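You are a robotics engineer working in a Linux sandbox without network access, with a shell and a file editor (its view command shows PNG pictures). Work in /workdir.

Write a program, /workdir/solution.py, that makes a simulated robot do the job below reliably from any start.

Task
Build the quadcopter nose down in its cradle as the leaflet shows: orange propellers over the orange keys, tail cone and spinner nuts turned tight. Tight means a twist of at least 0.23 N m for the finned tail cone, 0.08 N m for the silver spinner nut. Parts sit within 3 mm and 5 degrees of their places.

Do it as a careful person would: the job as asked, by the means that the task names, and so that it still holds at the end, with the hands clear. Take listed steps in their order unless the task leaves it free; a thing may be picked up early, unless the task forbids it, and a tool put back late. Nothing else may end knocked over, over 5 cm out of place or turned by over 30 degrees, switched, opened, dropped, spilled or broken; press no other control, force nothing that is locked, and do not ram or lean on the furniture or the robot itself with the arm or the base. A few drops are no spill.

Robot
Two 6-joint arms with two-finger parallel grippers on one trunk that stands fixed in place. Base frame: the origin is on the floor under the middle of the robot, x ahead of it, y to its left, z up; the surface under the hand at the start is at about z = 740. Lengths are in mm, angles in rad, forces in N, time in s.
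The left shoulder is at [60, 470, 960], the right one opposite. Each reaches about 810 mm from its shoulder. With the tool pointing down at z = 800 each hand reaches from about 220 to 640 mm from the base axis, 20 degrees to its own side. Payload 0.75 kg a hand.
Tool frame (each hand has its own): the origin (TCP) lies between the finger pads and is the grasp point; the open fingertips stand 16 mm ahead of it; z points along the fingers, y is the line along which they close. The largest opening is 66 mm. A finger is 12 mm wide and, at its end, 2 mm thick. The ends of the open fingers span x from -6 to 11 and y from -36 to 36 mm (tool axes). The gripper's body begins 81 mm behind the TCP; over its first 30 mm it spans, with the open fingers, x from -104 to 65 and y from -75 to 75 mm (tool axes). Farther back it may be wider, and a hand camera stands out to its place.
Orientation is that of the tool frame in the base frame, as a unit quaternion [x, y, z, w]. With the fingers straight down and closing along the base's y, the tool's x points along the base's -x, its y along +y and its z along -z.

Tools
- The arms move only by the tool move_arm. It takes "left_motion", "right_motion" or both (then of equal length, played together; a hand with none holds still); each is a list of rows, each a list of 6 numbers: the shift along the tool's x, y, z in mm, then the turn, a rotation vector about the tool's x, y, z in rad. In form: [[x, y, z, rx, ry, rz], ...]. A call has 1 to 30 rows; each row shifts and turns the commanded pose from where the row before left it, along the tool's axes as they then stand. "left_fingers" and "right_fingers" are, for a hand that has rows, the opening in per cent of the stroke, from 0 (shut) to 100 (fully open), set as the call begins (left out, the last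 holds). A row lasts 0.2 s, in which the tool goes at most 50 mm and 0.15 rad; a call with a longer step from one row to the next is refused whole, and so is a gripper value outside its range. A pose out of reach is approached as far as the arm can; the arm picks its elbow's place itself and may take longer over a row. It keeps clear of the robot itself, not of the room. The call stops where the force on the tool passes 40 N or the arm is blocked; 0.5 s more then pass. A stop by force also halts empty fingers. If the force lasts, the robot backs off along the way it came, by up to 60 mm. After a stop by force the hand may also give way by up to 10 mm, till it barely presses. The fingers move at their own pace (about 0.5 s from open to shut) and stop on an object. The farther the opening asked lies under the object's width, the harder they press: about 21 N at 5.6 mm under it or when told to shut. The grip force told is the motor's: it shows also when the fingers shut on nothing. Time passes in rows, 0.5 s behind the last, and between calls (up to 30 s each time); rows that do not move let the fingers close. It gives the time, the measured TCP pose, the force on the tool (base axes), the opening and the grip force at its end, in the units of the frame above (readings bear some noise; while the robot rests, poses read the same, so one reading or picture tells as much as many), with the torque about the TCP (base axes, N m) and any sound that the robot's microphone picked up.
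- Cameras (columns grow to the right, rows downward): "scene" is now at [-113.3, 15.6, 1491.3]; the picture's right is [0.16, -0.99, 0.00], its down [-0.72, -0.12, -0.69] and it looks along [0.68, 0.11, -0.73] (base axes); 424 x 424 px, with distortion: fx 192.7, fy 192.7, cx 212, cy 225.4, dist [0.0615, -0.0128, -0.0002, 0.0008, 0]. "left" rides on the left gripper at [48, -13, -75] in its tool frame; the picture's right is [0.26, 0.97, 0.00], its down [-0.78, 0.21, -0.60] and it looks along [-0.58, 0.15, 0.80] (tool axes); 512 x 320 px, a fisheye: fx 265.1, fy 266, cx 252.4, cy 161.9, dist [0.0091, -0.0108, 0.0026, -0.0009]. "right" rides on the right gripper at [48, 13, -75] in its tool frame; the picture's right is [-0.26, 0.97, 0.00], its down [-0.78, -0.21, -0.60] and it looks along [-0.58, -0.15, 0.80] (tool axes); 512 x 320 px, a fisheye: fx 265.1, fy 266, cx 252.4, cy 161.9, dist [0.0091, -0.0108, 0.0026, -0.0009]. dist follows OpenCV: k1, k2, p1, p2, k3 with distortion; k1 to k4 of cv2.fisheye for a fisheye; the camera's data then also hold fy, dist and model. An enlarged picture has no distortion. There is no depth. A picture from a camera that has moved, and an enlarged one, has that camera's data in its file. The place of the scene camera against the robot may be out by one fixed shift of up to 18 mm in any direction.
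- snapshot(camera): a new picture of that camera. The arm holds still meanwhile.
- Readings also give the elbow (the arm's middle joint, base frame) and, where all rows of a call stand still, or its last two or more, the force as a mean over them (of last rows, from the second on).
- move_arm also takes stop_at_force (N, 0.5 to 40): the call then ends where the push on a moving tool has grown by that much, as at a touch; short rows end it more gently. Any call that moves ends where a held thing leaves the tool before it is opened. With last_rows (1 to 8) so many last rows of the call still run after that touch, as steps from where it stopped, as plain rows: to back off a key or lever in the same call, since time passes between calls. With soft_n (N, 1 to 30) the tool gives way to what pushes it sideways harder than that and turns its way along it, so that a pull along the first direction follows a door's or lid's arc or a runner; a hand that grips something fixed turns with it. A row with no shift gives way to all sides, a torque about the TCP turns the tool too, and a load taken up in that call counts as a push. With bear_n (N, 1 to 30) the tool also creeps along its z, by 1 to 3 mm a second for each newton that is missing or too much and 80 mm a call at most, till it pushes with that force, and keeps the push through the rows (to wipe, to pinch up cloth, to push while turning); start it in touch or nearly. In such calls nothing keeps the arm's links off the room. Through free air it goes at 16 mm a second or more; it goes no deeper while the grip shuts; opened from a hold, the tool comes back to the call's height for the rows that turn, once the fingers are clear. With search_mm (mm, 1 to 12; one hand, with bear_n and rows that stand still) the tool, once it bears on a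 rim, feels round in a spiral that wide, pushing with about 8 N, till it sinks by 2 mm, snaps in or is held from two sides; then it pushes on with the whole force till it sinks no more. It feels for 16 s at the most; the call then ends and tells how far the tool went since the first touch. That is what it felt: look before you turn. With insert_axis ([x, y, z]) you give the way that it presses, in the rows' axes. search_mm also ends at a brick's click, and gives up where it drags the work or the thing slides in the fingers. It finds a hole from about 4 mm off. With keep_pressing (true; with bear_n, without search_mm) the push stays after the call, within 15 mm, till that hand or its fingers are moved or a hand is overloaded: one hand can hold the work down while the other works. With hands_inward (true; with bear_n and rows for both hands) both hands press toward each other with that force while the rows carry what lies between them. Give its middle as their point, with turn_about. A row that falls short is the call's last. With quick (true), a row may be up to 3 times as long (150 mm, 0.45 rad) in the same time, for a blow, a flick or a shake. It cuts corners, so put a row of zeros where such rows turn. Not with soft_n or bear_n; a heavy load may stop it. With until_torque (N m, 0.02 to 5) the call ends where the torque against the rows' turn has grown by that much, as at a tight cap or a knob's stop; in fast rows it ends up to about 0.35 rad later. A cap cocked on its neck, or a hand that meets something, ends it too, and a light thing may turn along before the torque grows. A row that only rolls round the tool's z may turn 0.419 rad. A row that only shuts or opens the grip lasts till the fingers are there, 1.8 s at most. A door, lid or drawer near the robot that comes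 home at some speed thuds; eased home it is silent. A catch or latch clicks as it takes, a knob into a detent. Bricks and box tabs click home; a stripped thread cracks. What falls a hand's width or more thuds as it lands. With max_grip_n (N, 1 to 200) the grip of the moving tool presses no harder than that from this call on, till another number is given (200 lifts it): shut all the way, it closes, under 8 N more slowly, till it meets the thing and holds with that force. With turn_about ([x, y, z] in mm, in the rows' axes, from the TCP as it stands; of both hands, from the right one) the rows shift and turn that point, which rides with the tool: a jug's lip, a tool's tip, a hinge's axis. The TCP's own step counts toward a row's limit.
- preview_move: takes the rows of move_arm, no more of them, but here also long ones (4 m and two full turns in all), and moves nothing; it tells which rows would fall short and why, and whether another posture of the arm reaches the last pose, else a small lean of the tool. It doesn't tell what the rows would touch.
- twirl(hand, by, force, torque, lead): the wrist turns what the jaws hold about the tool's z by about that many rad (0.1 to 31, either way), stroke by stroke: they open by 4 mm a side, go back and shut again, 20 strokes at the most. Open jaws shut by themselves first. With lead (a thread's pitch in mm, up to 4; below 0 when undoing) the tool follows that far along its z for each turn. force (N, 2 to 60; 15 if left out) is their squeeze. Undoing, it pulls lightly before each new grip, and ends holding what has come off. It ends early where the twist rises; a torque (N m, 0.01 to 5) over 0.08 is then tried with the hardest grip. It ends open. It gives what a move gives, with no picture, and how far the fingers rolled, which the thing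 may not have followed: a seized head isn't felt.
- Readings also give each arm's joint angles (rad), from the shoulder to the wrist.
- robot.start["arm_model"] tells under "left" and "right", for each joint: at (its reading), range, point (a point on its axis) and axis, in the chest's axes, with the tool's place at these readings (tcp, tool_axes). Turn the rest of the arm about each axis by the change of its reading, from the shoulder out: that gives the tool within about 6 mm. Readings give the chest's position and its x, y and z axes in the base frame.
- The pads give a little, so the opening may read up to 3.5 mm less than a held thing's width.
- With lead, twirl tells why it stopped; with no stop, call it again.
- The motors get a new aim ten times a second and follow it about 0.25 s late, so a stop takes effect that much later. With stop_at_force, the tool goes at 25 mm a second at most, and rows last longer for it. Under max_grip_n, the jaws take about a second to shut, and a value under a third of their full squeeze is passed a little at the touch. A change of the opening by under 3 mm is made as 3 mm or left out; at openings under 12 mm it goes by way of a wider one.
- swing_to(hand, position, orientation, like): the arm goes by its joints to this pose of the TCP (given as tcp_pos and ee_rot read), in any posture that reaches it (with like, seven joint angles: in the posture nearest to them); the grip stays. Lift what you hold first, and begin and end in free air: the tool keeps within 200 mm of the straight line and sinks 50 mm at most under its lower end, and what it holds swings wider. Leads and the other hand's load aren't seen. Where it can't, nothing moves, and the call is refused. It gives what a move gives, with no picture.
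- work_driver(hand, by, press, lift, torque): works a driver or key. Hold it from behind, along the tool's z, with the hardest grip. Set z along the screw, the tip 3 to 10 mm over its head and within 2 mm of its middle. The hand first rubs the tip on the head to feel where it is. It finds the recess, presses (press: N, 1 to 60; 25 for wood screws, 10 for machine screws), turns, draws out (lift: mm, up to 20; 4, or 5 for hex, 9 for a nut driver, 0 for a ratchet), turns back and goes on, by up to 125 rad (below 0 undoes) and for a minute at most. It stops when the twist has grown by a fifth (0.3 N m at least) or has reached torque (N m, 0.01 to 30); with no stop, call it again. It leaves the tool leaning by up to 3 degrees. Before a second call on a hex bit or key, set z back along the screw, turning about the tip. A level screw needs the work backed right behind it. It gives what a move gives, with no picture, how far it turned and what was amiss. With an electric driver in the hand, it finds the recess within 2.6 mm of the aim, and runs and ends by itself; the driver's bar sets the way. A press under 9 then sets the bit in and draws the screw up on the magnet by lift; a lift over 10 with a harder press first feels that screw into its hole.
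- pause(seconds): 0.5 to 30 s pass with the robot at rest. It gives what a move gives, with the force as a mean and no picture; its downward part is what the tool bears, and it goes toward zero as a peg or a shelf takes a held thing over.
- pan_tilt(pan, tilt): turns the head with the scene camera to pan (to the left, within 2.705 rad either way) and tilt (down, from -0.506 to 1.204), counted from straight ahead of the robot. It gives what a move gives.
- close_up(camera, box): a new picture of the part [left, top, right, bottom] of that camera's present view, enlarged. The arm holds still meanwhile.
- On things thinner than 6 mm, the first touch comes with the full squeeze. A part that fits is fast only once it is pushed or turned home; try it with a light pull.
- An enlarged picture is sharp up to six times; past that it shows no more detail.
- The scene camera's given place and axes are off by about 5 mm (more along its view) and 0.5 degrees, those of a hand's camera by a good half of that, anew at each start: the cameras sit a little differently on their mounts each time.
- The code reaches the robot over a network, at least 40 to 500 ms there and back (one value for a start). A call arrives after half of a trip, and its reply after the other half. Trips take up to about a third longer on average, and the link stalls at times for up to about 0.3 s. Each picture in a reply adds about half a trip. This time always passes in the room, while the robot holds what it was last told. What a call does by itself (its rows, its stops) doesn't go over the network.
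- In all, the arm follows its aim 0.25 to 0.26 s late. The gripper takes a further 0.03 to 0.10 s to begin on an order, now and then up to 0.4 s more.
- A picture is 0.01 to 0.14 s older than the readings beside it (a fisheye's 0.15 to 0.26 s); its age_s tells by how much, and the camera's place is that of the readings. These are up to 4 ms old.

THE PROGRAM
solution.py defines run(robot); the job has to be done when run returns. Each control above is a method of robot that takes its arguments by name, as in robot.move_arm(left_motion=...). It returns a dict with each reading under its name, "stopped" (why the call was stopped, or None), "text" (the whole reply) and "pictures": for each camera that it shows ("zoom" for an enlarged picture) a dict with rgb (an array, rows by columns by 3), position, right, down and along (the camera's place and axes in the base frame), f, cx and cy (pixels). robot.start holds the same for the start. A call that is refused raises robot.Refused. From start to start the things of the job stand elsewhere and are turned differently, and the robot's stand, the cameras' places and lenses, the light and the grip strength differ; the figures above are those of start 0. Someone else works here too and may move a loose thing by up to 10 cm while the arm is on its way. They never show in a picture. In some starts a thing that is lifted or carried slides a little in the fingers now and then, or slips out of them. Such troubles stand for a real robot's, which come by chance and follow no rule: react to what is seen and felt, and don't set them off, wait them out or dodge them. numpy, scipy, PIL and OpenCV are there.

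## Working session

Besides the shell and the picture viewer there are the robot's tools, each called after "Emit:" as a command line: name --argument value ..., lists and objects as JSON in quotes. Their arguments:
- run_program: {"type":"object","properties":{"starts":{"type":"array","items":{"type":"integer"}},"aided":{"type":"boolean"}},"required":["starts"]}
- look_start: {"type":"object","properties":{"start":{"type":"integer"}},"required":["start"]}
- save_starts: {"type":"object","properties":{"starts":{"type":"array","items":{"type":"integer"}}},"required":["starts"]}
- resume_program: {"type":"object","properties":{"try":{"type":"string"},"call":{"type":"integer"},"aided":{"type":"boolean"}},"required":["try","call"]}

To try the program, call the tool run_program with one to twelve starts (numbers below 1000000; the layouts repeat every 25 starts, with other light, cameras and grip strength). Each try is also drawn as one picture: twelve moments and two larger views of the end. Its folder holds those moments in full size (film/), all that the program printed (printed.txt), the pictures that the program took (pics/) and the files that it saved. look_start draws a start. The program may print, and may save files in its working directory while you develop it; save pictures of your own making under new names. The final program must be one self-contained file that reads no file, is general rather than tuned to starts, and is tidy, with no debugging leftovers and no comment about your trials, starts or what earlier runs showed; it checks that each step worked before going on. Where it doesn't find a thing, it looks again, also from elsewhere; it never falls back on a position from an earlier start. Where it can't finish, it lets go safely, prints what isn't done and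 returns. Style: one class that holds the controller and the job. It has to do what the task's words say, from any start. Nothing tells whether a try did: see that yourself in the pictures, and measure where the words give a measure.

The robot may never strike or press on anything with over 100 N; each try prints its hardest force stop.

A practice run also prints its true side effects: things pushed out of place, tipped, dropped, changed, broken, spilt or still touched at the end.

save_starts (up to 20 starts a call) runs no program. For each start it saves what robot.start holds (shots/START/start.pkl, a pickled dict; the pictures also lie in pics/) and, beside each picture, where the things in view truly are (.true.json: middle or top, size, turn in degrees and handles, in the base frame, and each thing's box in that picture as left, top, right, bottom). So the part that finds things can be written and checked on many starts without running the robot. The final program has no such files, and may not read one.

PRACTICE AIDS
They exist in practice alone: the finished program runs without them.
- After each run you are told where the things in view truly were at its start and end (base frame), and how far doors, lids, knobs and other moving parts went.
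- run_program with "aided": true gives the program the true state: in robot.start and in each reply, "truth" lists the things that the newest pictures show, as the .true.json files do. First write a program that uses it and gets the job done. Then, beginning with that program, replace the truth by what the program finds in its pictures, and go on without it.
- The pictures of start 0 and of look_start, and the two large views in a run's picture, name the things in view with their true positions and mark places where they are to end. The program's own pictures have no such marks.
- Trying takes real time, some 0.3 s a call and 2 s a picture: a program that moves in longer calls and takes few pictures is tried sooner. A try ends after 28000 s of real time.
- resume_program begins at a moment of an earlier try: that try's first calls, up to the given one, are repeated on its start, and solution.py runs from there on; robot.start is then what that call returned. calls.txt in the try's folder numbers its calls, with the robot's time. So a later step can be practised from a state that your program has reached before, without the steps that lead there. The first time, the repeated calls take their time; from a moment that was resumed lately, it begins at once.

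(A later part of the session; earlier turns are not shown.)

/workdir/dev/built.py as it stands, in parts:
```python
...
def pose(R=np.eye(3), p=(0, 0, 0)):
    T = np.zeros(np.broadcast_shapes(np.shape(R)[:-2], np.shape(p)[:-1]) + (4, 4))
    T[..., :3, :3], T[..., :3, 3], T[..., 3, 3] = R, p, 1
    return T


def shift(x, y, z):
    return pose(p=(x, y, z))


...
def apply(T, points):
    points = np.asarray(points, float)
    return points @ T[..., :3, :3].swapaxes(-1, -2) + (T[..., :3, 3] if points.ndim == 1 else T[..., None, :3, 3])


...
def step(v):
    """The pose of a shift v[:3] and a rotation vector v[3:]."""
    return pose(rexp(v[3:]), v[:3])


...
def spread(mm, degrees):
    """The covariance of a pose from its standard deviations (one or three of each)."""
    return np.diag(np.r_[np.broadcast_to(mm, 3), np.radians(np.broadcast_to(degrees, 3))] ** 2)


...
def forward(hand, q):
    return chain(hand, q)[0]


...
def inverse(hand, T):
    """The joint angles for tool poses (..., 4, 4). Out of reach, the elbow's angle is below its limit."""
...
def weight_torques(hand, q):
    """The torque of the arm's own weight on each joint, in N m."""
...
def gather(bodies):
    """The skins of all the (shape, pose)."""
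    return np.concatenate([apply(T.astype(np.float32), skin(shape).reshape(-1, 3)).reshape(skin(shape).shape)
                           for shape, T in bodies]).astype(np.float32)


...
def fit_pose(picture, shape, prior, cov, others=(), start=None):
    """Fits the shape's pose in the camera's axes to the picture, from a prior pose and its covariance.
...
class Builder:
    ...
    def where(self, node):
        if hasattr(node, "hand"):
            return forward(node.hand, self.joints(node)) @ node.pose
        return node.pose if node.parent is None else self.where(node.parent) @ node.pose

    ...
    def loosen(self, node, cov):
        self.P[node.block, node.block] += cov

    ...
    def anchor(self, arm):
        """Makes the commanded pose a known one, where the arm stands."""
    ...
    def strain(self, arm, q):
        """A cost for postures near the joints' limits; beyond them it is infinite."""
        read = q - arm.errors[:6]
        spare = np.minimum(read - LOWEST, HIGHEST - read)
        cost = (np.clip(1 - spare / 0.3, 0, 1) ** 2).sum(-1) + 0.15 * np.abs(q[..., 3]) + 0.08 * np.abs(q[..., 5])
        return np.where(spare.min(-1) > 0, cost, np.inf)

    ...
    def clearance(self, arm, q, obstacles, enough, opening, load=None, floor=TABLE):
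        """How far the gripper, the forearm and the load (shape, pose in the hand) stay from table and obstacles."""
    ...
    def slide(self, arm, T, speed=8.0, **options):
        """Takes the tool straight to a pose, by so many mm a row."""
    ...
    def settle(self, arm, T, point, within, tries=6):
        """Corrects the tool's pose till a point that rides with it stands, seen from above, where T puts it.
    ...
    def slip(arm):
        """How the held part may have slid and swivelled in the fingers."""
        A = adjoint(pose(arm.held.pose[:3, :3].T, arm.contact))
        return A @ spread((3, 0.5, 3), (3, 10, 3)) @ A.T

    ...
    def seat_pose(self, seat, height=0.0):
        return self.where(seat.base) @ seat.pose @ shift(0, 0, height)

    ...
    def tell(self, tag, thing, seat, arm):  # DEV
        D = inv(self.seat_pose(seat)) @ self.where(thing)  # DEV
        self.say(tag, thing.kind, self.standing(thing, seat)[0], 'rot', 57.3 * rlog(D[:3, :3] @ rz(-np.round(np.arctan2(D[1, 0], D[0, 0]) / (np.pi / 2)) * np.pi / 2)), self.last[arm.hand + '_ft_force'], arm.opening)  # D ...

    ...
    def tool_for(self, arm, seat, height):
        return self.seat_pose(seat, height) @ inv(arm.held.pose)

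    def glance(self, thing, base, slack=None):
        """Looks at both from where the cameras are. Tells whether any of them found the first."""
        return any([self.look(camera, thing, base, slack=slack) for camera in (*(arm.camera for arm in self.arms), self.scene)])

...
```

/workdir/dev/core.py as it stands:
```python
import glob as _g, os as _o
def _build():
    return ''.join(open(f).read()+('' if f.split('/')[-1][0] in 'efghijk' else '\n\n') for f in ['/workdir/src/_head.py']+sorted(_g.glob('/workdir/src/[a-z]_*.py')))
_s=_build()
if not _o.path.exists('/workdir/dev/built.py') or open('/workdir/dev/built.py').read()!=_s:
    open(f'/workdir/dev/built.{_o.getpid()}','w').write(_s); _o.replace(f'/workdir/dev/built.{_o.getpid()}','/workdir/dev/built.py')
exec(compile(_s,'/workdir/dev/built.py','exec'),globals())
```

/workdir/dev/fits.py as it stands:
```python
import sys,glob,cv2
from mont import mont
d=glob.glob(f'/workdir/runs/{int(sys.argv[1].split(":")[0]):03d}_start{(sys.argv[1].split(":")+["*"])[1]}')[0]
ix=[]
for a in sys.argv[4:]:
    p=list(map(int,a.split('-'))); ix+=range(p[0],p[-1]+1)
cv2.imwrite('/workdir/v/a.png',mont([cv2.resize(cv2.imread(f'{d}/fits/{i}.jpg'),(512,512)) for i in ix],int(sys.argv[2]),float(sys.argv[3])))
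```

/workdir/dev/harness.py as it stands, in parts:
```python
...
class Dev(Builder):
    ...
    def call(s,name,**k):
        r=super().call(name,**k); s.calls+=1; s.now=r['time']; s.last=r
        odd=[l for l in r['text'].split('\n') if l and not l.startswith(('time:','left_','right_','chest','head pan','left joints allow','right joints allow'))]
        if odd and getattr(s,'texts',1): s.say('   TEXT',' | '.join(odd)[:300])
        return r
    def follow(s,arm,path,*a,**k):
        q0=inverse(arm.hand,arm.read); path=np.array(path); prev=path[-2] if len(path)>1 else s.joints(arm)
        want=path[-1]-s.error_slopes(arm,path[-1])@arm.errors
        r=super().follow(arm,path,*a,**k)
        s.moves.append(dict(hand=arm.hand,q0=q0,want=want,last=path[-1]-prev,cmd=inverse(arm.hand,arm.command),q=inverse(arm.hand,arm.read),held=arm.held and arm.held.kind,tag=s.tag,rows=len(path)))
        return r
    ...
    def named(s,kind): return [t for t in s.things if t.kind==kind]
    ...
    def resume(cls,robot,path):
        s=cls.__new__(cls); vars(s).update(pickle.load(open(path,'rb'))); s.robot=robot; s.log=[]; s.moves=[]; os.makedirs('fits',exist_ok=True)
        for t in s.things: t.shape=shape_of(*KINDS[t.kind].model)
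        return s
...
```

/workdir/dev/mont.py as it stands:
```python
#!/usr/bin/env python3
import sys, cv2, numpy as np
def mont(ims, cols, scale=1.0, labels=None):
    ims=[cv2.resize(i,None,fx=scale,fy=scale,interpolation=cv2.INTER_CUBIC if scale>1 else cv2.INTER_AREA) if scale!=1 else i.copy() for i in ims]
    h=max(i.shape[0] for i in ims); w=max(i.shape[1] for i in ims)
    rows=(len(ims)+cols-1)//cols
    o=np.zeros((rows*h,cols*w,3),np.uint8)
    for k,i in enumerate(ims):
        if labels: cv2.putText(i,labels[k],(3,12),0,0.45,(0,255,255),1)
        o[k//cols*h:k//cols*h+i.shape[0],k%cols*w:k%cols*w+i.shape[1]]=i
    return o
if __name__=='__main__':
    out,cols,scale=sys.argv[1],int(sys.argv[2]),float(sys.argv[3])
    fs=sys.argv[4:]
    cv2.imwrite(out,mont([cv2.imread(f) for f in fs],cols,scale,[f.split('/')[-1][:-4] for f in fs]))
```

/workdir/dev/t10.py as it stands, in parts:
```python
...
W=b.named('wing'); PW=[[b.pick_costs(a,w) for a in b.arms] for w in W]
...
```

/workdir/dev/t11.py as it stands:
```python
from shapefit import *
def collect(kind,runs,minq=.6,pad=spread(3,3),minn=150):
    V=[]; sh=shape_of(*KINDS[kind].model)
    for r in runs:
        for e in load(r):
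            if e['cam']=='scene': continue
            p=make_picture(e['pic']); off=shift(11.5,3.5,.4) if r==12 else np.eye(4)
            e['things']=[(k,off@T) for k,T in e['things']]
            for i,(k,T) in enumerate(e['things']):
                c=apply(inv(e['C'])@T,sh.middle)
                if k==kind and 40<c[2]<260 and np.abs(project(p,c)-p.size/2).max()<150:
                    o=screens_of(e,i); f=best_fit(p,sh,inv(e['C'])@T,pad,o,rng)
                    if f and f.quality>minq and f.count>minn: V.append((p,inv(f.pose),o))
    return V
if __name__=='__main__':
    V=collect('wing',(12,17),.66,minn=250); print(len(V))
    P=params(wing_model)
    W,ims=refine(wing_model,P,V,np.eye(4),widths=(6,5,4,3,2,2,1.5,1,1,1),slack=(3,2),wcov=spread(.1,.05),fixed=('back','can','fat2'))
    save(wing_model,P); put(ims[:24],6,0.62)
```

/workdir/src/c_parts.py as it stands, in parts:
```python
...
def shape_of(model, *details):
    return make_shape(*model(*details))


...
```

View /workdir/v/a.png

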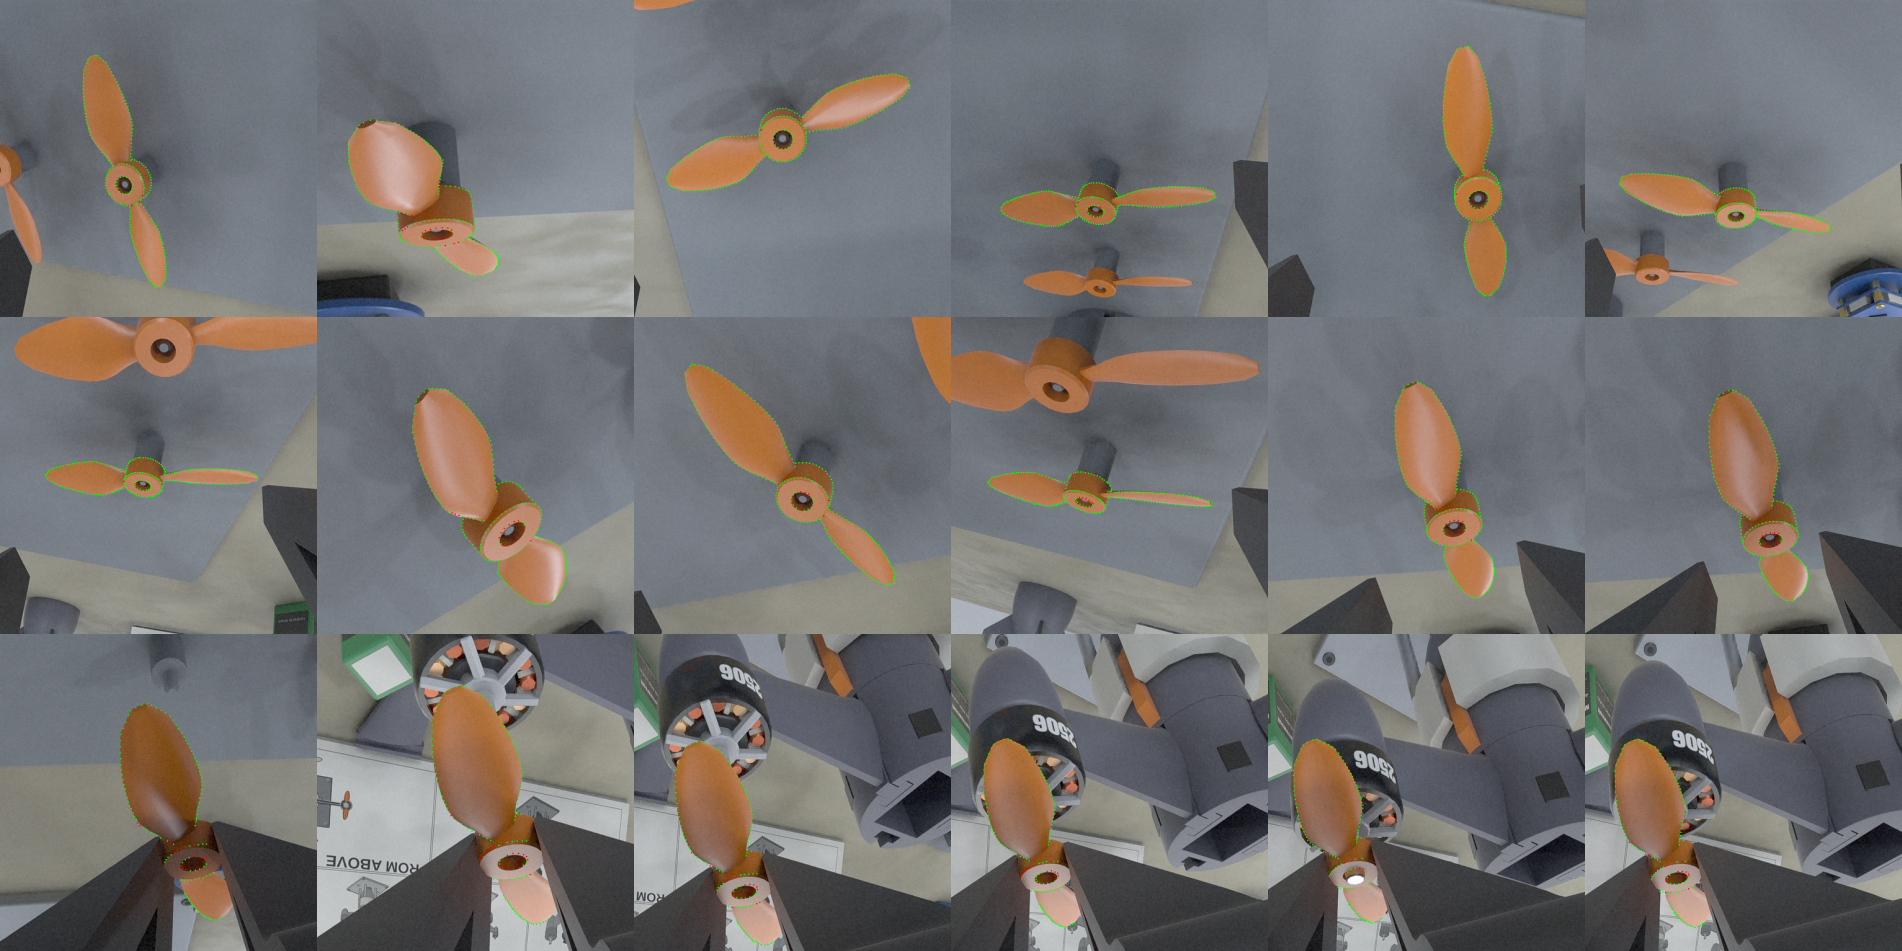

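```bash
cd /workdir/dev; export OPENBLAS_NUM_THREADS=1; python3 - <<'E'
from t11 import *
V=collect('white propeller',(12,),.3,minn=100)
sh=shape_of(*KINDS['white propeller'].model)
print([round(fit_pose(p,sh,inv(C),spread(1,1),o).quality,2) for p,C,o in V])
E
cat > /workdir/solution.py <<'E'
import sys; sys.path.insert(0,'/workdir/dev')
from harness import *
@guarded
def run(robot,box):
    b=Dev.resume(robot,'/workdir/runs/019_start0/ck_prop.pkl'); box.append(b); L,R=b.arms; b.verbose=0; b.keep=0
    w=R.held; part=KINDS[w.kind]
    wing=min(b.named('wing'),key=lambda w:w.pose[1,3])
    D=inv(b.where(wing))@b.where(w)
    seat=SimpleNamespace(base=wing,pose=shift(0,0,17.8)@pose(rz(np.arctan2(D[1,0],D[0,0]))))
    b.loosen(w,b.slip(R)); b.glance(w,wing); b.glance(w,wing)
    def spiral(off,press,radius,n=22):
        S=b.seat_pose(seat); H=inv(w.pose)
        pts=[(0,0,2),(0,0,0),(0,0,-press/2),(0,0,-press)]
        t=np.arange(1,n+1)/n; a=2*np.pi*2.75*t
        pts+=list(np.c_[radius*t**.6*np.cos(a),radius*t**.6*np.sin(a),-press+0*t])+[(0,0,-press),(0,0,-press-1)]
        path=inverse(R.hand,np.array([shift(*off)@S@shift(p[0],p[1],part.stroke+p[2])@H for p in pts])@inv(R.pose))
        b.follow(R,path,free=False)
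    for k in range(12):
        a=k*2*np.pi/6; off=np.array([1.5*np.cos(a),1.5*np.sin(a),0])
        b.slide(R,shift(*off)@b.tool_for(R,seat,part.stroke+6),4,free=False)
        b.settle(R,shift(*off)@b.tool_for(R,seat, part.stroke + 3.5), apply(w.pose, part.lead), 0.7, tries=3); b.tell('start',w,seat,R)
        if k<6: spiral(off,5,2.5)
        else:
            before=R.read
            r=b.call('move_arm',right_motion=[[0]*6]*3,bear_n=3,search_mm=4,insert_axis=(R.read[:3,:3].T@-Z).tolist())
            q=inverse(R.hand,R.read); R.command=forward(R.hand,q-SAG*weight_torques(R.hand,q))
        b.tell('  probe',w,seat,R)
        b.glance(w,wing,b.slip(R)); b.tell('    seen',w,seat,R)
        b.slide(R,b.tool_for(R,seat,part.stroke+8),4,free=False)
        if k>=6: b.anchor(R)
        b.glance(w,wing,b.slip(R))
E
```

```text
[np.float64(0.93), np.float64(0.73), np.float64(0.89), np.float64(0.91), np.float64(0.86)]
```

Emit:
resume_program --try "019_start0" --call 306 --aided true

```text
start 0: the program ran to its end; ended at 541 s after 127 calls; force stops 0; side effects: tq prop2 is still touched; picture: runs/020_start0/film.png
truly, at the start (base frame, mm): keyed fuselage middle [483.0, -61.0, 832.0], turned -90.0 degrees; green slim pack middle [548.0, 71.0, 770.0], turned 57.0 degrees; round controller middle [372.0, 56.0, 753.0], turned -172.0 degrees; motor wing middle [306.0, 296.0, 775.0], turned -82.0 degrees; orange propeller middle [353.0, -62.0, 761.0], turned -70.0 degrees; motor wing middle [594.0, 470.0, 777.0], turned 45.0 degrees; white propeller middle [354.0, -169.0, 761.0], turned -70.0 degrees; motor wing middle [513.0, 271.0, 775.0], turned -178.0 degrees; orange propeller middle [403.0, -62.0, 761.0], turned -70.0 degrees;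 motor wing middle [542.0, 173.0, 775.0], turned 101.0 degrees; white propeller middle [404.0, -169.0, 761.0], turned -70.0 degrees; finned tail cone middle [676.0, -133.0, 775.0], turned -110.0 degrees; silver spinner nut middle [599.0, -335.0, 749.0], turned -121.0 degrees; silver spinner nut middle [319.0, 125.0, 749.0], turned -112.0 degrees; silver spinner nut middle [400.0, -314.0, 749.0], turned 31.0 degrees; silver spinner nut middle [413.0, -254.0, 755.0], turned -63.0 degrees
truly, at the end (base frame, mm): keyed fuselage middle [440.0, 150.0, 838.0], turned 91.0 degrees; green slim pack middle [548.0, 70.0, 770.0], turned 56.0 degrees; round controller middle [372.0, 56.0, 753.0], turned -172.0 degrees; motor wing middle [370.0, 147.0, 915.0], turned -179.0 degrees; orange propeller middle [353.0, -62.0, 761.0], turned -70.0 degrees; motor wing middle [438.0, 79.0, 914.0], turned -93.0 degrees; white propeller middle [354.0, -169.0, 761.0], turned -70.0 degrees; motor wing middle [439.0, 218.0, 916.0], turned 91.0 degrees; orange propeller middle [435.0, 42.0, 944.0], turned -136.0 degrees; motor wing middle [596.0, 120.0, 752.0], turned -167.0 degrees; white propeller middle [404.0, -168.0, 761.0], turned -70.0 degrees; finned tail cone middle [676.0, -133.0, 775.0], turned -110.0 degrees; silver spinner nut middle [599.0, -335.0, 749.0], turned -121.0 degrees; silver spinner nut middle [319.0, 125.0, 749.0], turned -112.0 degrees; silver spinner nut middle [413.0, -254.0, 755.0], turned -63.0 degrees; craft parts holder middle [384.0, -136.0, 752.0], turned -90.0 degrees
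r [ 0.45 -1.08 15.91] rot [ 0.05  0.07 -0.12] [1.3, 2.7, 0.4] 11.2
[483s cpu6 c373]   probe orange propeller [ 1.15 -1.97  0.53] rot [ 0.06 -0.47 -0.27] [1.7, 2.7, -1.0] 11.2
[483s cpu6 c379]     seen orange propeller [ 1.23 -2.39  0.76] rot [ 0.05 -0.51 -0.2 ] [1.7, 2.7, -1.0] 11.2
[490s cpu7 c389] start orange propeller [ 1.1   0.32 18.71] rot [ 0.28 -0.52 -0.13] [-0.7, -1.9, -1.9] 11.2
[496s cpu7 c390]   probe orange propeller [ 1.9  -1.33  2.14] rot [ 0.03 -0.13  0.14] [3.3, 4.2, 1.7] 11.2
[496s cpu8 c396]     seen orange propeller [0.84 0.09 2.16] rot [-0.17 -0.16  0.63] [3.3, 4.2, 1.7] 11.2
[505s cpu8 c407] start orange propeller [-0.25  1.22 17.84] rot [-0.26  0.39 -0.03] [0.4, 1.6, 0.5] 11.2
[511s cpu8 c408]   probe orange propeller [ 1.63 -0.12  5.1 ] rot [-0.09 -0.02  0.19] [0.2, 0.7, -0.7] 11.2
[511s cpu9 c414]     seen orange propeller [ 1.13 -0.05  5.45] rot [-0.01 -0.07  0.2 ] [0.2, 0.7, -0.7] 11.2
[519s cpu10 c424] start orange propeller [-1.21  1.69 18.59] rot [ 0.11  0.05 -0.03] [-0.8, 0.2, 1.5] 11.2
[538s cpu10 c425]    TEXT the right tool went since the first touch: [3.1, -1.6, -0.9]
[538s cpu10 c425]   probe orange propeller [-3.38  5.61 -0.91] rot [-0.42  1.36  0.06] [-0.5, 2.9, 6.2] 11.2
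[538s cpu10 c431]     seen orange propeller [-4.17  6.21 -0.91] rot [-0.41  1.55  0.06] [-0.5, 2.9, 6.2] 11.2
Traceback (most recent call last):
  File "/workdir/dev/harness.py", line 65, in run
    try: f(robot,box)
         ~^^^^^^^^^^^
  File "solution.py", line 30, in run
    if k>=6: b.anchor(R)
             ~~~~~~~~^^^
  File "/workdir/dev/built.py", line 1086, in anchor
    self.call("swing_to", hand=arm.hand, position=arm.command[:3, 3].tolist(),
    ~~~~~~~~~^^^^^^^^^^^^^^^^^^^^^^^^^^^^^^^^^^^^^^^^^^^^^^^^^^^^^^^^^^^^^^^^^
  File "/workdir/dev/harness.py", line 23, in call
    r=super().call(name,**k); s.calls+=1; s.now=r['time']; s.last=r
  File "/workdir/dev/built.py", line 1077, in call
    reply = getattr(self.robot, name)(**arguments)
Refused: it found no way there; nothing moved
```

```bash
cd /workdir; cut -c1-170 runs/020_start0/printed.txt | head -40; tail -8 runs/020_start0/calls.txt | cut -c1-300; cd dev; ls ../runs/020_start0/fits | wc -l;  python3 fits.py 20 6 0.62 $(ls /workdir/runs/020_start0/fits | sed 's/.jpg//' | sort -n | tail -18)
```

```text
[437s cpu2 c322] start orange propeller [-1.54  1.33 19.18] rot [-0.19 -0.03  0.23] [2.4, 2.2, 1.0] 11.2
[443s cpu2 c323]   probe orange propeller [-3.59  1.68 13.22] rot [ 0.03  0.99 -0.05] [0.8, 1.7, 4.3] 11.2
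[443s cpu2 c329]     seen orange propeller [-3.98  2.04 13.69] rot [ 0.1   1.08 -0.11] [0.8, 1.7, 4.3] 11.2
[452s cpu3 c340] start orange propeller [-1.21  0.12 17.91] rot [ 0.07 -0.39 -0.1 ] [0.1, -0.2, -0.1] 11.2
[458s cpu3 c341]   probe orange propeller [-4.11 -1.2  13.03] rot [-0.09  0.96  0.07] [-0.7, 0.7, 3.9] 11.2
[458s cpu4 c347]     seen orange propeller [-4.48 -1.66 13.37] rot [-0.06  0.95  0.17] [-0.7, 0.7, 3.9] 11.2
[464s cpu4 c356] start orange propeller [-0.47 -2.11 19.62] rot [ 0.04 -0.19  0.07] [0.8, 0.7, 1.1] 11.2
[470s cpu4 c357]   probe orange propeller [-3.58 -1.38 13.04] rot [-0.03  1.24 -0.01] [3.5, 3.6, 7.9] 11.2
[470s cpu5 c363]     seen orange propeller [-4.1  -1.35 13.36] rot [ 0.11  1.37 -0.01] [3.5, 3.6, 7.9] 11.2
[476s cpu6 c372] start orange propeller [ 0.45 -1.08 15.91] rot [ 0.05  0.07 -0.12] [1.3, 2.7, 0.4] 11.2
[483s cpu6 c373]   probe orange propeller [ 1.15 -1.97  0.53] rot [ 0.06 -0.47 -0.27] [1.7, 2.7, -1.0] 11.2
[483s cpu6 c379]     seen orange propeller [ 1.23 -2.39  0.76] rot [ 0.05 -0.51 -0.2 ] [1.7, 2.7, -1.0] 11.2
[490s cpu7 c389] start orange propeller [ 1.1   0.32 18.71] rot [ 0.28 -0.52 -0.13] [-0.7, -1.9, -1.9] 11.2
[496s cpu7 c390]   probe orange propeller [ 1.9  -1.33  2.14] rot [ 0.03 -0.13  0.14] [3.3, 4.2, 1.7] 11.2
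[496s cpu8 c396]     seen orange propeller [0.84 0.09 2.16] rot [-0.17 -0.16  0.63] [3.3, 4.2, 1.7] 11.2
[505s cpu8 c407] start orange propeller [-0.25  1.22 17.84] rot [-0.26  0.39 -0.03] [0.4, 1.6, 0.5] 11.2
[511s cpu8 c408]   probe orange propeller [ 1.63 -0.12  5.1 ] rot [-0.09 -0.02  0.19] [0.2, 0.7, -0.7] 11.2
[511s cpu9 c414]     seen orange propeller [ 1.13 -0.05  5.45] rot [-0.01 -0.07  0.2 ] [0.2, 0.7, -0.7] 11.2
[519s cpu10 c424] start orange propeller [-1.21  1.69 18.59] rot [ 0.11  0.05 -0.03] [-0.8, 0.2, 1.5] 11.2
[538s cpu10 c425]    TEXT the right tool went since the first touch: [3.1, -1.6, -0.9]
[538s cpu10 c425]   probe orange propeller [-3.38  5.61 -0.91] rot [-0.42  1.36  0.06] [-0.5, 2.9, 6.2] 11.2
[538s cpu10 c431]     seen orange propeller [-4.17  6.21 -0.91] rot [-0.41  1.55  0.06] [-0.5, 2.9, 6.2] 11.2
Traceback (most recent call last):
  File "/workdir/dev/harness.py", line 65, in run
    try: f(robot,box)
         ~^^^^^^^^^^^
  File "solution.py", line 30, in run
    if k>=6: b.anchor(R)
             ~~~~~~~~^^^
  File "/workdir/dev/built.py", line 1086, in anchor
    self.call("swing_to", hand=arm.hand, position=arm.command[:3, 3].tolist(),
    ~~~~~~~~~^^^^^^^^^^^^^^^^^^^^^^^^^^^^^^^^^^^^^^^^^^^^^^^^^^^^^^^^^^^^^^^^^
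  File "/workdir/dev/harness.py", line 23, in call
    r=super().call(name,**k); s.calls+=1; s.now=r['time']; s.last=r
  File "/workdir/dev/built.py", line 1077, in call
    reply = getattr(self.robot, name)(**arguments)
425 537.5 s move_arm
426 537.7 s close_up
427 538.0 s close_up
428 538.2 s close_up
429 538.6 s close_up
430 539.0 s close_up
431 539.2 s close_up
432 541.3 s move_arm
75
```

View /workdir/v/a.png

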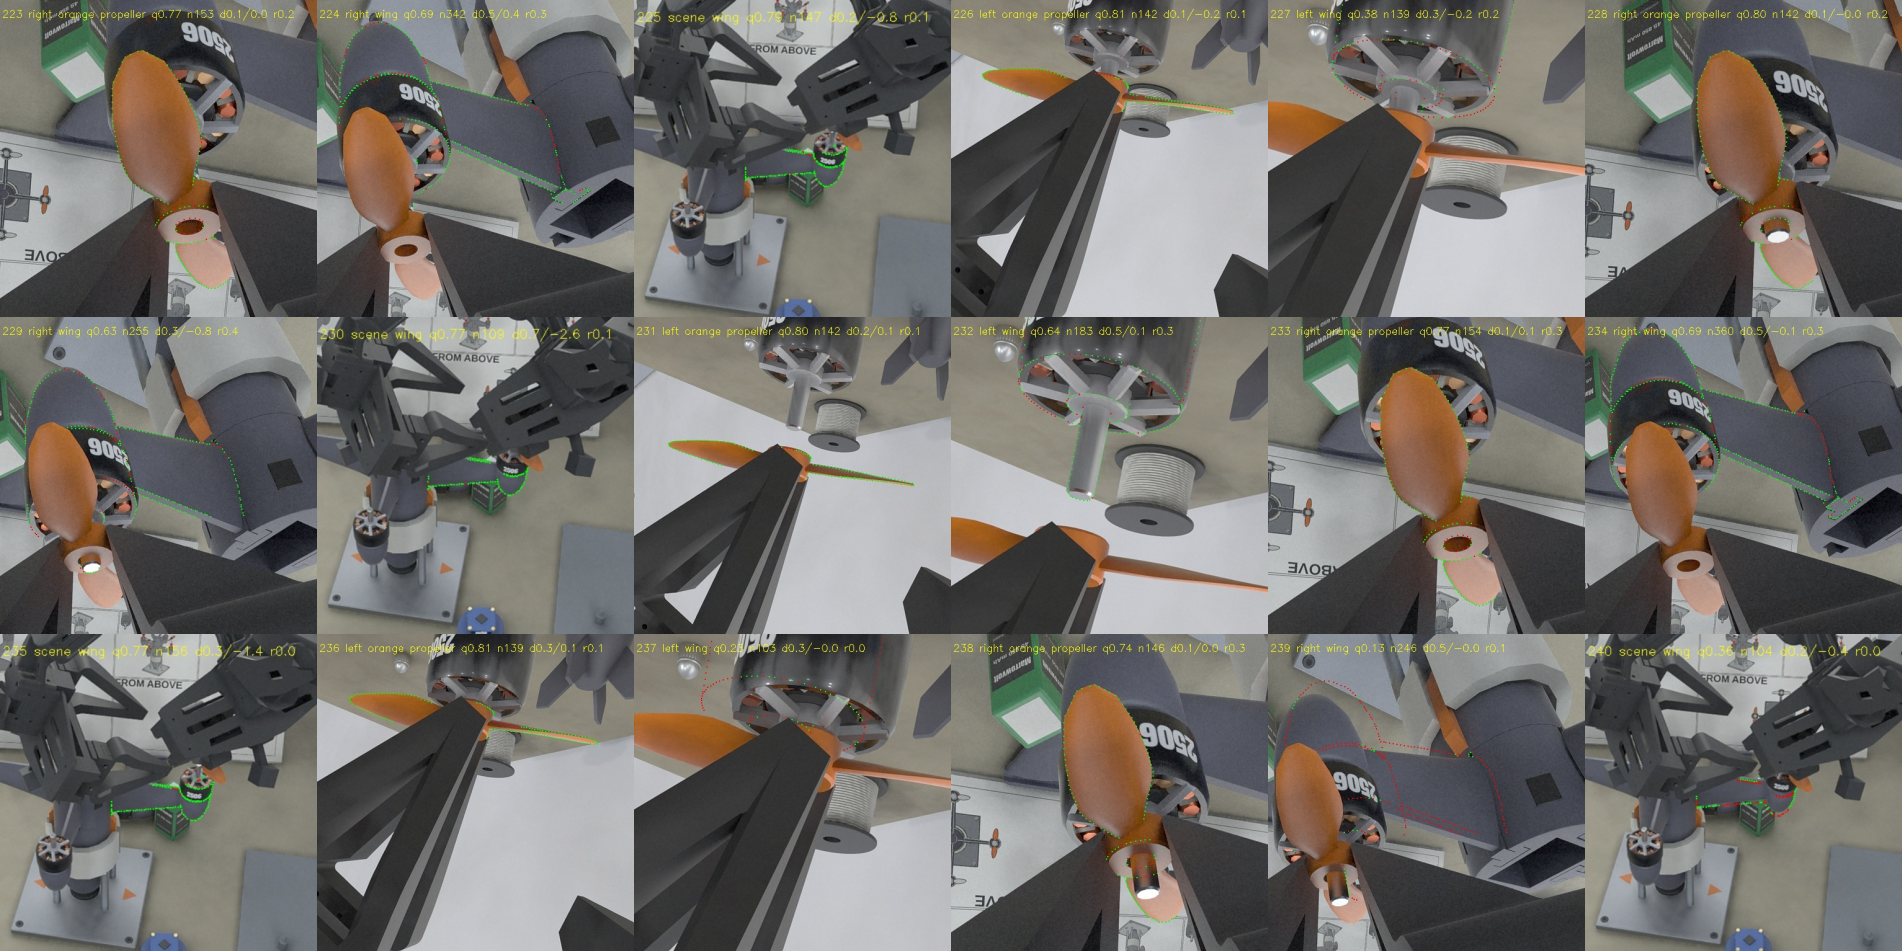

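```bash
cd /workdir
cat > /workdir/solution.py <<'E'
import sys; sys.path.insert(0,'/workdir/dev')
from harness import *
@guarded
def run(robot,box):
    b=Dev.resume(robot,'/workdir/runs/019_start0/ck_prop.pkl'); box.append(b); L,R=b.arms; b.verbose=0; b.keep=0
    w=R.held; part=KINDS[w.kind]
    T0=shift(0,0,15)@b.where(R); lead=apply(w.pose,part.lead)
    def miss(): return apply(b.where(R),lead)-apply(T0,lead)
    def push(v,n):
        row=np.r_[R.command[:3,:3].T@v/n,0,0,0]; R.command=R.command@step(row*n)
        b.call('move_arm',right_motion=[row.tolist()]*n)
    print('FF landing then sinks')
    for k in range(8):
        b.slide(R,shift(0,0,7)@T0,5); b.slide(R,T0,2.5); m=[miss()]
        for j in range(3): push(-3*Z,2); m.append(miss())
        print(m[0],*np.diff(m,axis=0))
    print('pure')
    b.slide(R,shift(0,0,7)@T0,5); b.slide(R,T0,2.5)
    for k in range(10):
        m0=miss(); push(np.r_[-.8*m0[:2],16-.8*m0[2]],2); up=miss(); push(-16*Z,5); m=[miss()]
        print(up,m[0])
    for j in range(4): m0=miss(); push(-3*Z,2); print(miss()-m0)
E
```

```text
(no output)
```

Emit:
resume_program --try "019_start0" --call 306 --aided true

```text
start 0: the program ran to its end; ended at 510 s after 66 calls; force stops 0; side effects: tq prop2 is still touched; picture: runs/021_start0/film.png
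truly, at the start (base frame, mm): keyed fuselage middle [483.0, -61.0, 832.0], turned -90.0 degrees; green slim pack middle [548.0, 71.0, 770.0], turned 57.0 degrees; round controller middle [372.0, 56.0, 753.0], turned -172.0 degrees; motor wing middle [306.0, 296.0, 775.0], turned -82.0 degrees; orange propeller middle [353.0, -62.0, 761.0], turned -70.0 degrees; motor wing middle [594.0, 470.0, 777.0], turned 45.0 degrees; white propeller middle [354.0, -169.0, 761.0], turned -70.0 degrees; motor wing middle [513.0, 271.0, 775.0], turned -178.0 degrees; orange propeller middle [403.0, -62.0, 761.0], turned -70.0 degrees; motor wing middle [542.0, 173.0, 775.0], turned 101.0 degrees; white propeller middle [404.0, -169.0, 761.0], turned -70.0 degrees; finned tail cone middle [676.0, -133.0, 775.0], turned -110.0 degrees; silver spinner nut middle [599.0, -335.0, 749.0], turned -121.0 degrees; silver spinner nut middle [319.0, 125.0, 749.0], turned -112.0 degrees; silver spinner nut middle [400.0, -314.0, 749.0], turned 31.0 degrees; silver spinner nut middle [413.0, -254.0, 755.0], turned -63.0 degrees
truly, at the end (base frame, mm): keyed fuselage middle [440.0, 150.0, 838.0], turned 90.0 degrees; green slim pack middle [548.0, 70.0, 770.0], turned 56.0 degrees; round controller middle [372.0, 56.0, 753.0], turned -172.0 degrees; motor wing middle [370.0, 150.0, 914.0], turned 180.0 degrees; orange propeller middle [353.0, -62.0, 761.0], turned -70.0 degrees; motor wing middle [439.0, 80.0, 915.0], turned -90.0 degrees; white propeller middle [354.0, -169.0, 761.0], turned -70.0 degrees; motor wing middle [439.0, 220.0, 914.0], turned 90.0 degrees; orange propeller middle [441.0, 44.0, 963.0], turned -134.0 degrees; motor wing middle [596.0, 120.0, 752.0], turned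 -167.0 degrees; white propeller middle [404.0, -168.0, 761.0], turned -70.0 degrees; finned tail cone middle [676.0, -133.0, 775.0], turned -110.0 degrees; silver spinner nut middle [599.0, -335.0, 749.0], turned -121.0 degrees; silver spinner nut middle [319.0, 125.0, 749.0], turned -112.0 degrees; silver spinner nut middle [400.0, -314.0, 749.0], turned 31.0 degrees; silver spinner nut middle [413.0, -254.0, 755.0], turned -63.0 degrees
FF landing then sinks
[0.67 0.91 0.63] [-0.28 -0.12 -3.81] [-0.17 -0.13 -3.9 ] [ 0.15  0.1  -1.65]
[-0.36 -0.12 -3.49] [0.43 0.43 0.19] [-0.14 -0.33 -4.4 ] [-0.29  0.1  -2.17]
[0.06 0.33 1.97] [0.1 0.1 0. ] [ 0.25 -0.22 -4.37] [-0.16 -0.02 -3.6 ]
[0.97 0.55 6.33] [ 0.22  0.48 -3.21] [-0.59 -0.54 -5.56] [ 0.57  0.6  -0.53]
[1.02 0.42 3.53] [ 0.23  0.41 -1.66] [-0.25 -0.45 -5.95] [-0.47 -0.43 -4.71]
[ 0.03 -0.24 -6.35] [-0.    0.1  -0.51] [-0.04  0.08 -3.86] [ 0.24  0.19 -0.48]
[0.42 0.61 1.15] [ 0.05  0.07 -4.5 ] [0.13 0.41 0.05] [-0.45 -0.03 -4.1 ]
[0.1  0.52 1.75] [-0.17 -0.42 -3.91] [ 0.09 -0.02 -3.06] [ 0.09  0.09 -2.03]
pure
[-1.3  -0.55  9.69] [-1.16 -0.04 -5.56]
[-1.86 -1.16 11.04] [-1.1   0.19 -0.53]
[-1.51 -0.84 13.83] [-0.93  0.42  1.91]
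[-0.89 -0.95 13.64] [ 0.05 -0.42 -0.96]
[-0.48 -1.55 13.95] [ 0.26 -0.5   1.29]
[ 0.06 -1.55 13.5 ] [-0.04 -1.34 -1.9 ]
[ 0.13 -1.2  17.66] [ 0.87 -0.06  6.17]
[-0.32 -1.66  9.49] [ 0.29 -1.33 -3.36]
[ 0.35 -1.61 16.86] [1.42 0.14 4.18]
[ 0.09 -1.76 10.7 ] [ 1.44 -0.08  0.96]
[-0.54 -0.75 -6.86]
[-0.69 -0.75 -5.97]
[ 0.33 -0.2  -1.7 ]
[-0.12  0.5  -1.33]
```

```bash
cd /workdir/dev; cat t10.py; export OPENBLAS_NUM_THREADS=1; cat > t13.py <<'E'
from harness import *
CR=[(445,148),(486,-114),(475,102),(507,-9),(498,15),(448,-35),(533,163),(442,-44),(487,122),(491,150),(441,252),(504,104),(540,0)]
b=Dev.resume(None,'/workdir/runs/010_start0/ck_cal.pkl')
for a in b.arms: a.errors[:]=0
H=np.radians(np.arange(0,360,5))
def longest(ok,q):
    best=(0,0)
    for s in range(len(ok)):
        n=0
        while n<len(ok)-1 and ok[(s+n)%72] and ok[(s+n+1)%72] and np.abs(q[(s+n)%72]-q[(s+n+1)%72]).max()<0.3: n+=1
        best=max(best,(n*5,s*5))
    return best
for c in CR:
    F=pose(rz(np.pi/2),(*c,924.3)); bodies=[(shape_of(fuselage_model),F),(shape_of(cone_model),F@pose(rz(.3)))]
    Ws=[F@pose(rz(k*np.pi/2))@shift(105.1,0,0) for k in range(4)]
    out=[]
    for k in range(4):
        ob=gather(bodies+[(shape_of(nut_model),W@shift(0,0,24)) for j,W in enumerate(Ws) if j!=k]+[(shape_of(stand_model),np.eye(4))])
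        res=[]
        for arm in b.arms:
            for tilt in (0,15,30,45,60,70,-15,-30,-45,-60,-70):
                G=pose(ry(np.pi+np.radians(tilt)),(0,0,8))@shift(-PAD_X,0,3-FINGERTIP)
                T=Ws[k]@shift(0,0,24)@pose(rz(H))@G; q=inverse(arm.hand,T); ok=np.isfinite(b.strain(arm,q))
                if ok.any(): ok[ok]=b.clearance(arm,q[ok],ob,6,24,floor=0)>=6
                res.append((longest(ok,q)[0],arm.hand[0],tilt))
        res.sort(reverse=True); out.append(res[0]); out.append(max(r for r in res if abs(r[2])<=45))
    print(c,*[f'{r[1]}{r[2]}:{r[0]}'+(' |' if i%2 else '') for i,r in enumerate(out)])
E
time python3 t13.py
```

```text
from harness import *
b=Dev.resume(None,'/workdir/runs/010_start0/ck_cal.pkl'); L,R=b.arms
print([t.kind for t in b.things])
for t in b.things:
    if t.kind!='cradle': t.pose=shift(11.5,3.5,.4)@t.pose
cr=b.named('cradle')[0]; fu=b.named('fuselage')[0]
seat=SimpleNamespace(base=cr,pose=shift(0,0,183.4))
t0=time.time(); P={a.hand:b.pick_costs(a,fu) for a in b.arms}; S={a.hand:b.seat_costs(a,fu,seat) for a in b.arms}; print(time.time()-t0)
for h in HANDS: print(h,np.isfinite(P[h]).sum(),P[h].min(),np.isfinite(S[h]).sum(),S[h].min(),(P[h]+S[h]).min())
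g=grasps_of('fuselage')
for a in b.arms:
    h=a.hand; c=P[h]
    for k in np.argsort(c,axis=None)[:40:8]:
        tn=np.unravel_index(k,c.shape); t0=time.time(); G=g.poses[tn]
        x=b.exchange(a,fu,G,56,S[OTHER[h]]); print(h,c[tn].round(2),G[:3,3].round(),G[:3,2].round(2),x, round(time.time()-t0,2))
T=b.where(cr)@seat.pose
W=b.named('wing'); PW=[[b.pick_costs(a,w) for a in b.arms] for w in W]
fu.pose=T
for k in range(4):
    seat=SimpleNamespace(base=fu,pose=pose(rz(k*np.pi/2))@shift(104.6,0,0)); SW=[b.seat_costs(a,W[0],seat) for a in b.arms]
    print(k,[(np.isfinite(s).sum(),s.min().round(2)) for s in SW],[[float((p+s).min().round(1)) for p,s in zip(pw,SW)] for pw in PW])
print([[np.isfinite(p).sum() for p in pw] for pw in PW])
(445, 148) l15:340 l15:340 | l15:335 l15:335 | l-15:155 l-15:155 | l-15:125 l-15:125 |
(486, -114) l-45:115 l-45:115 | r15:335 r15:335 | r15:335 r15:335 | r-45:50 r-45:50 |
(475, 102) l15:335 l15:335 | l15:340 l15:340 | r-45:130 r-45:130 | l70:40 l-45:40 |
(507, -9) l-45:155 l-45:155 | l-45:160 l-45:160 | r-45:170 r-45:170 | r70:20 r-45:15 |
(498, 15) l0:270 l0:270 | l-15:175 l-15:175 | r-45:165 r-45:165 | r70:20 l45:10 |
(448, -35) l0:270 l0:270 | r0:295 r0:295 | r15:335 r15:335 | r-45:50 r-45:50 |
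(533, 163) l0:295 l0:295 | l15:340 l15:340 | l-45:80 l-45:80 | l70:25 l-45:25 |
(442, -44) l0:270 l0:270 | r15:335 r15:335 | r15:340 r15:340 | r-45:50 r-45:50 |
(487, 122) l15:335 l15:335 | l15:335 l15:335 | r-45:110 r-45:110 | l-45:40 l-45:40 |
(491, 150) l15:335 l15:335 | l15:340 l15:340 | r-45:90 r-45:90 | l-45:40 l-45:40 |
(441, 252) l15:335 l15:335 | l15:335 l15:335 | l15:335 l15:335 | l0:290 l0:290 |
(504, 104) l0:300 l0:300 | l15:335 l15:335 | r-45:115 r-45:115 | l70:30 l-45:30 |
(540, 0) l-45:145 l-45:145 | r-45:145 r-45:145 | r-45:145 r-45:145 | r70:5 r45:0 |
real	0m2.764s
user	0m2.651s
sys	0m0.064s
```

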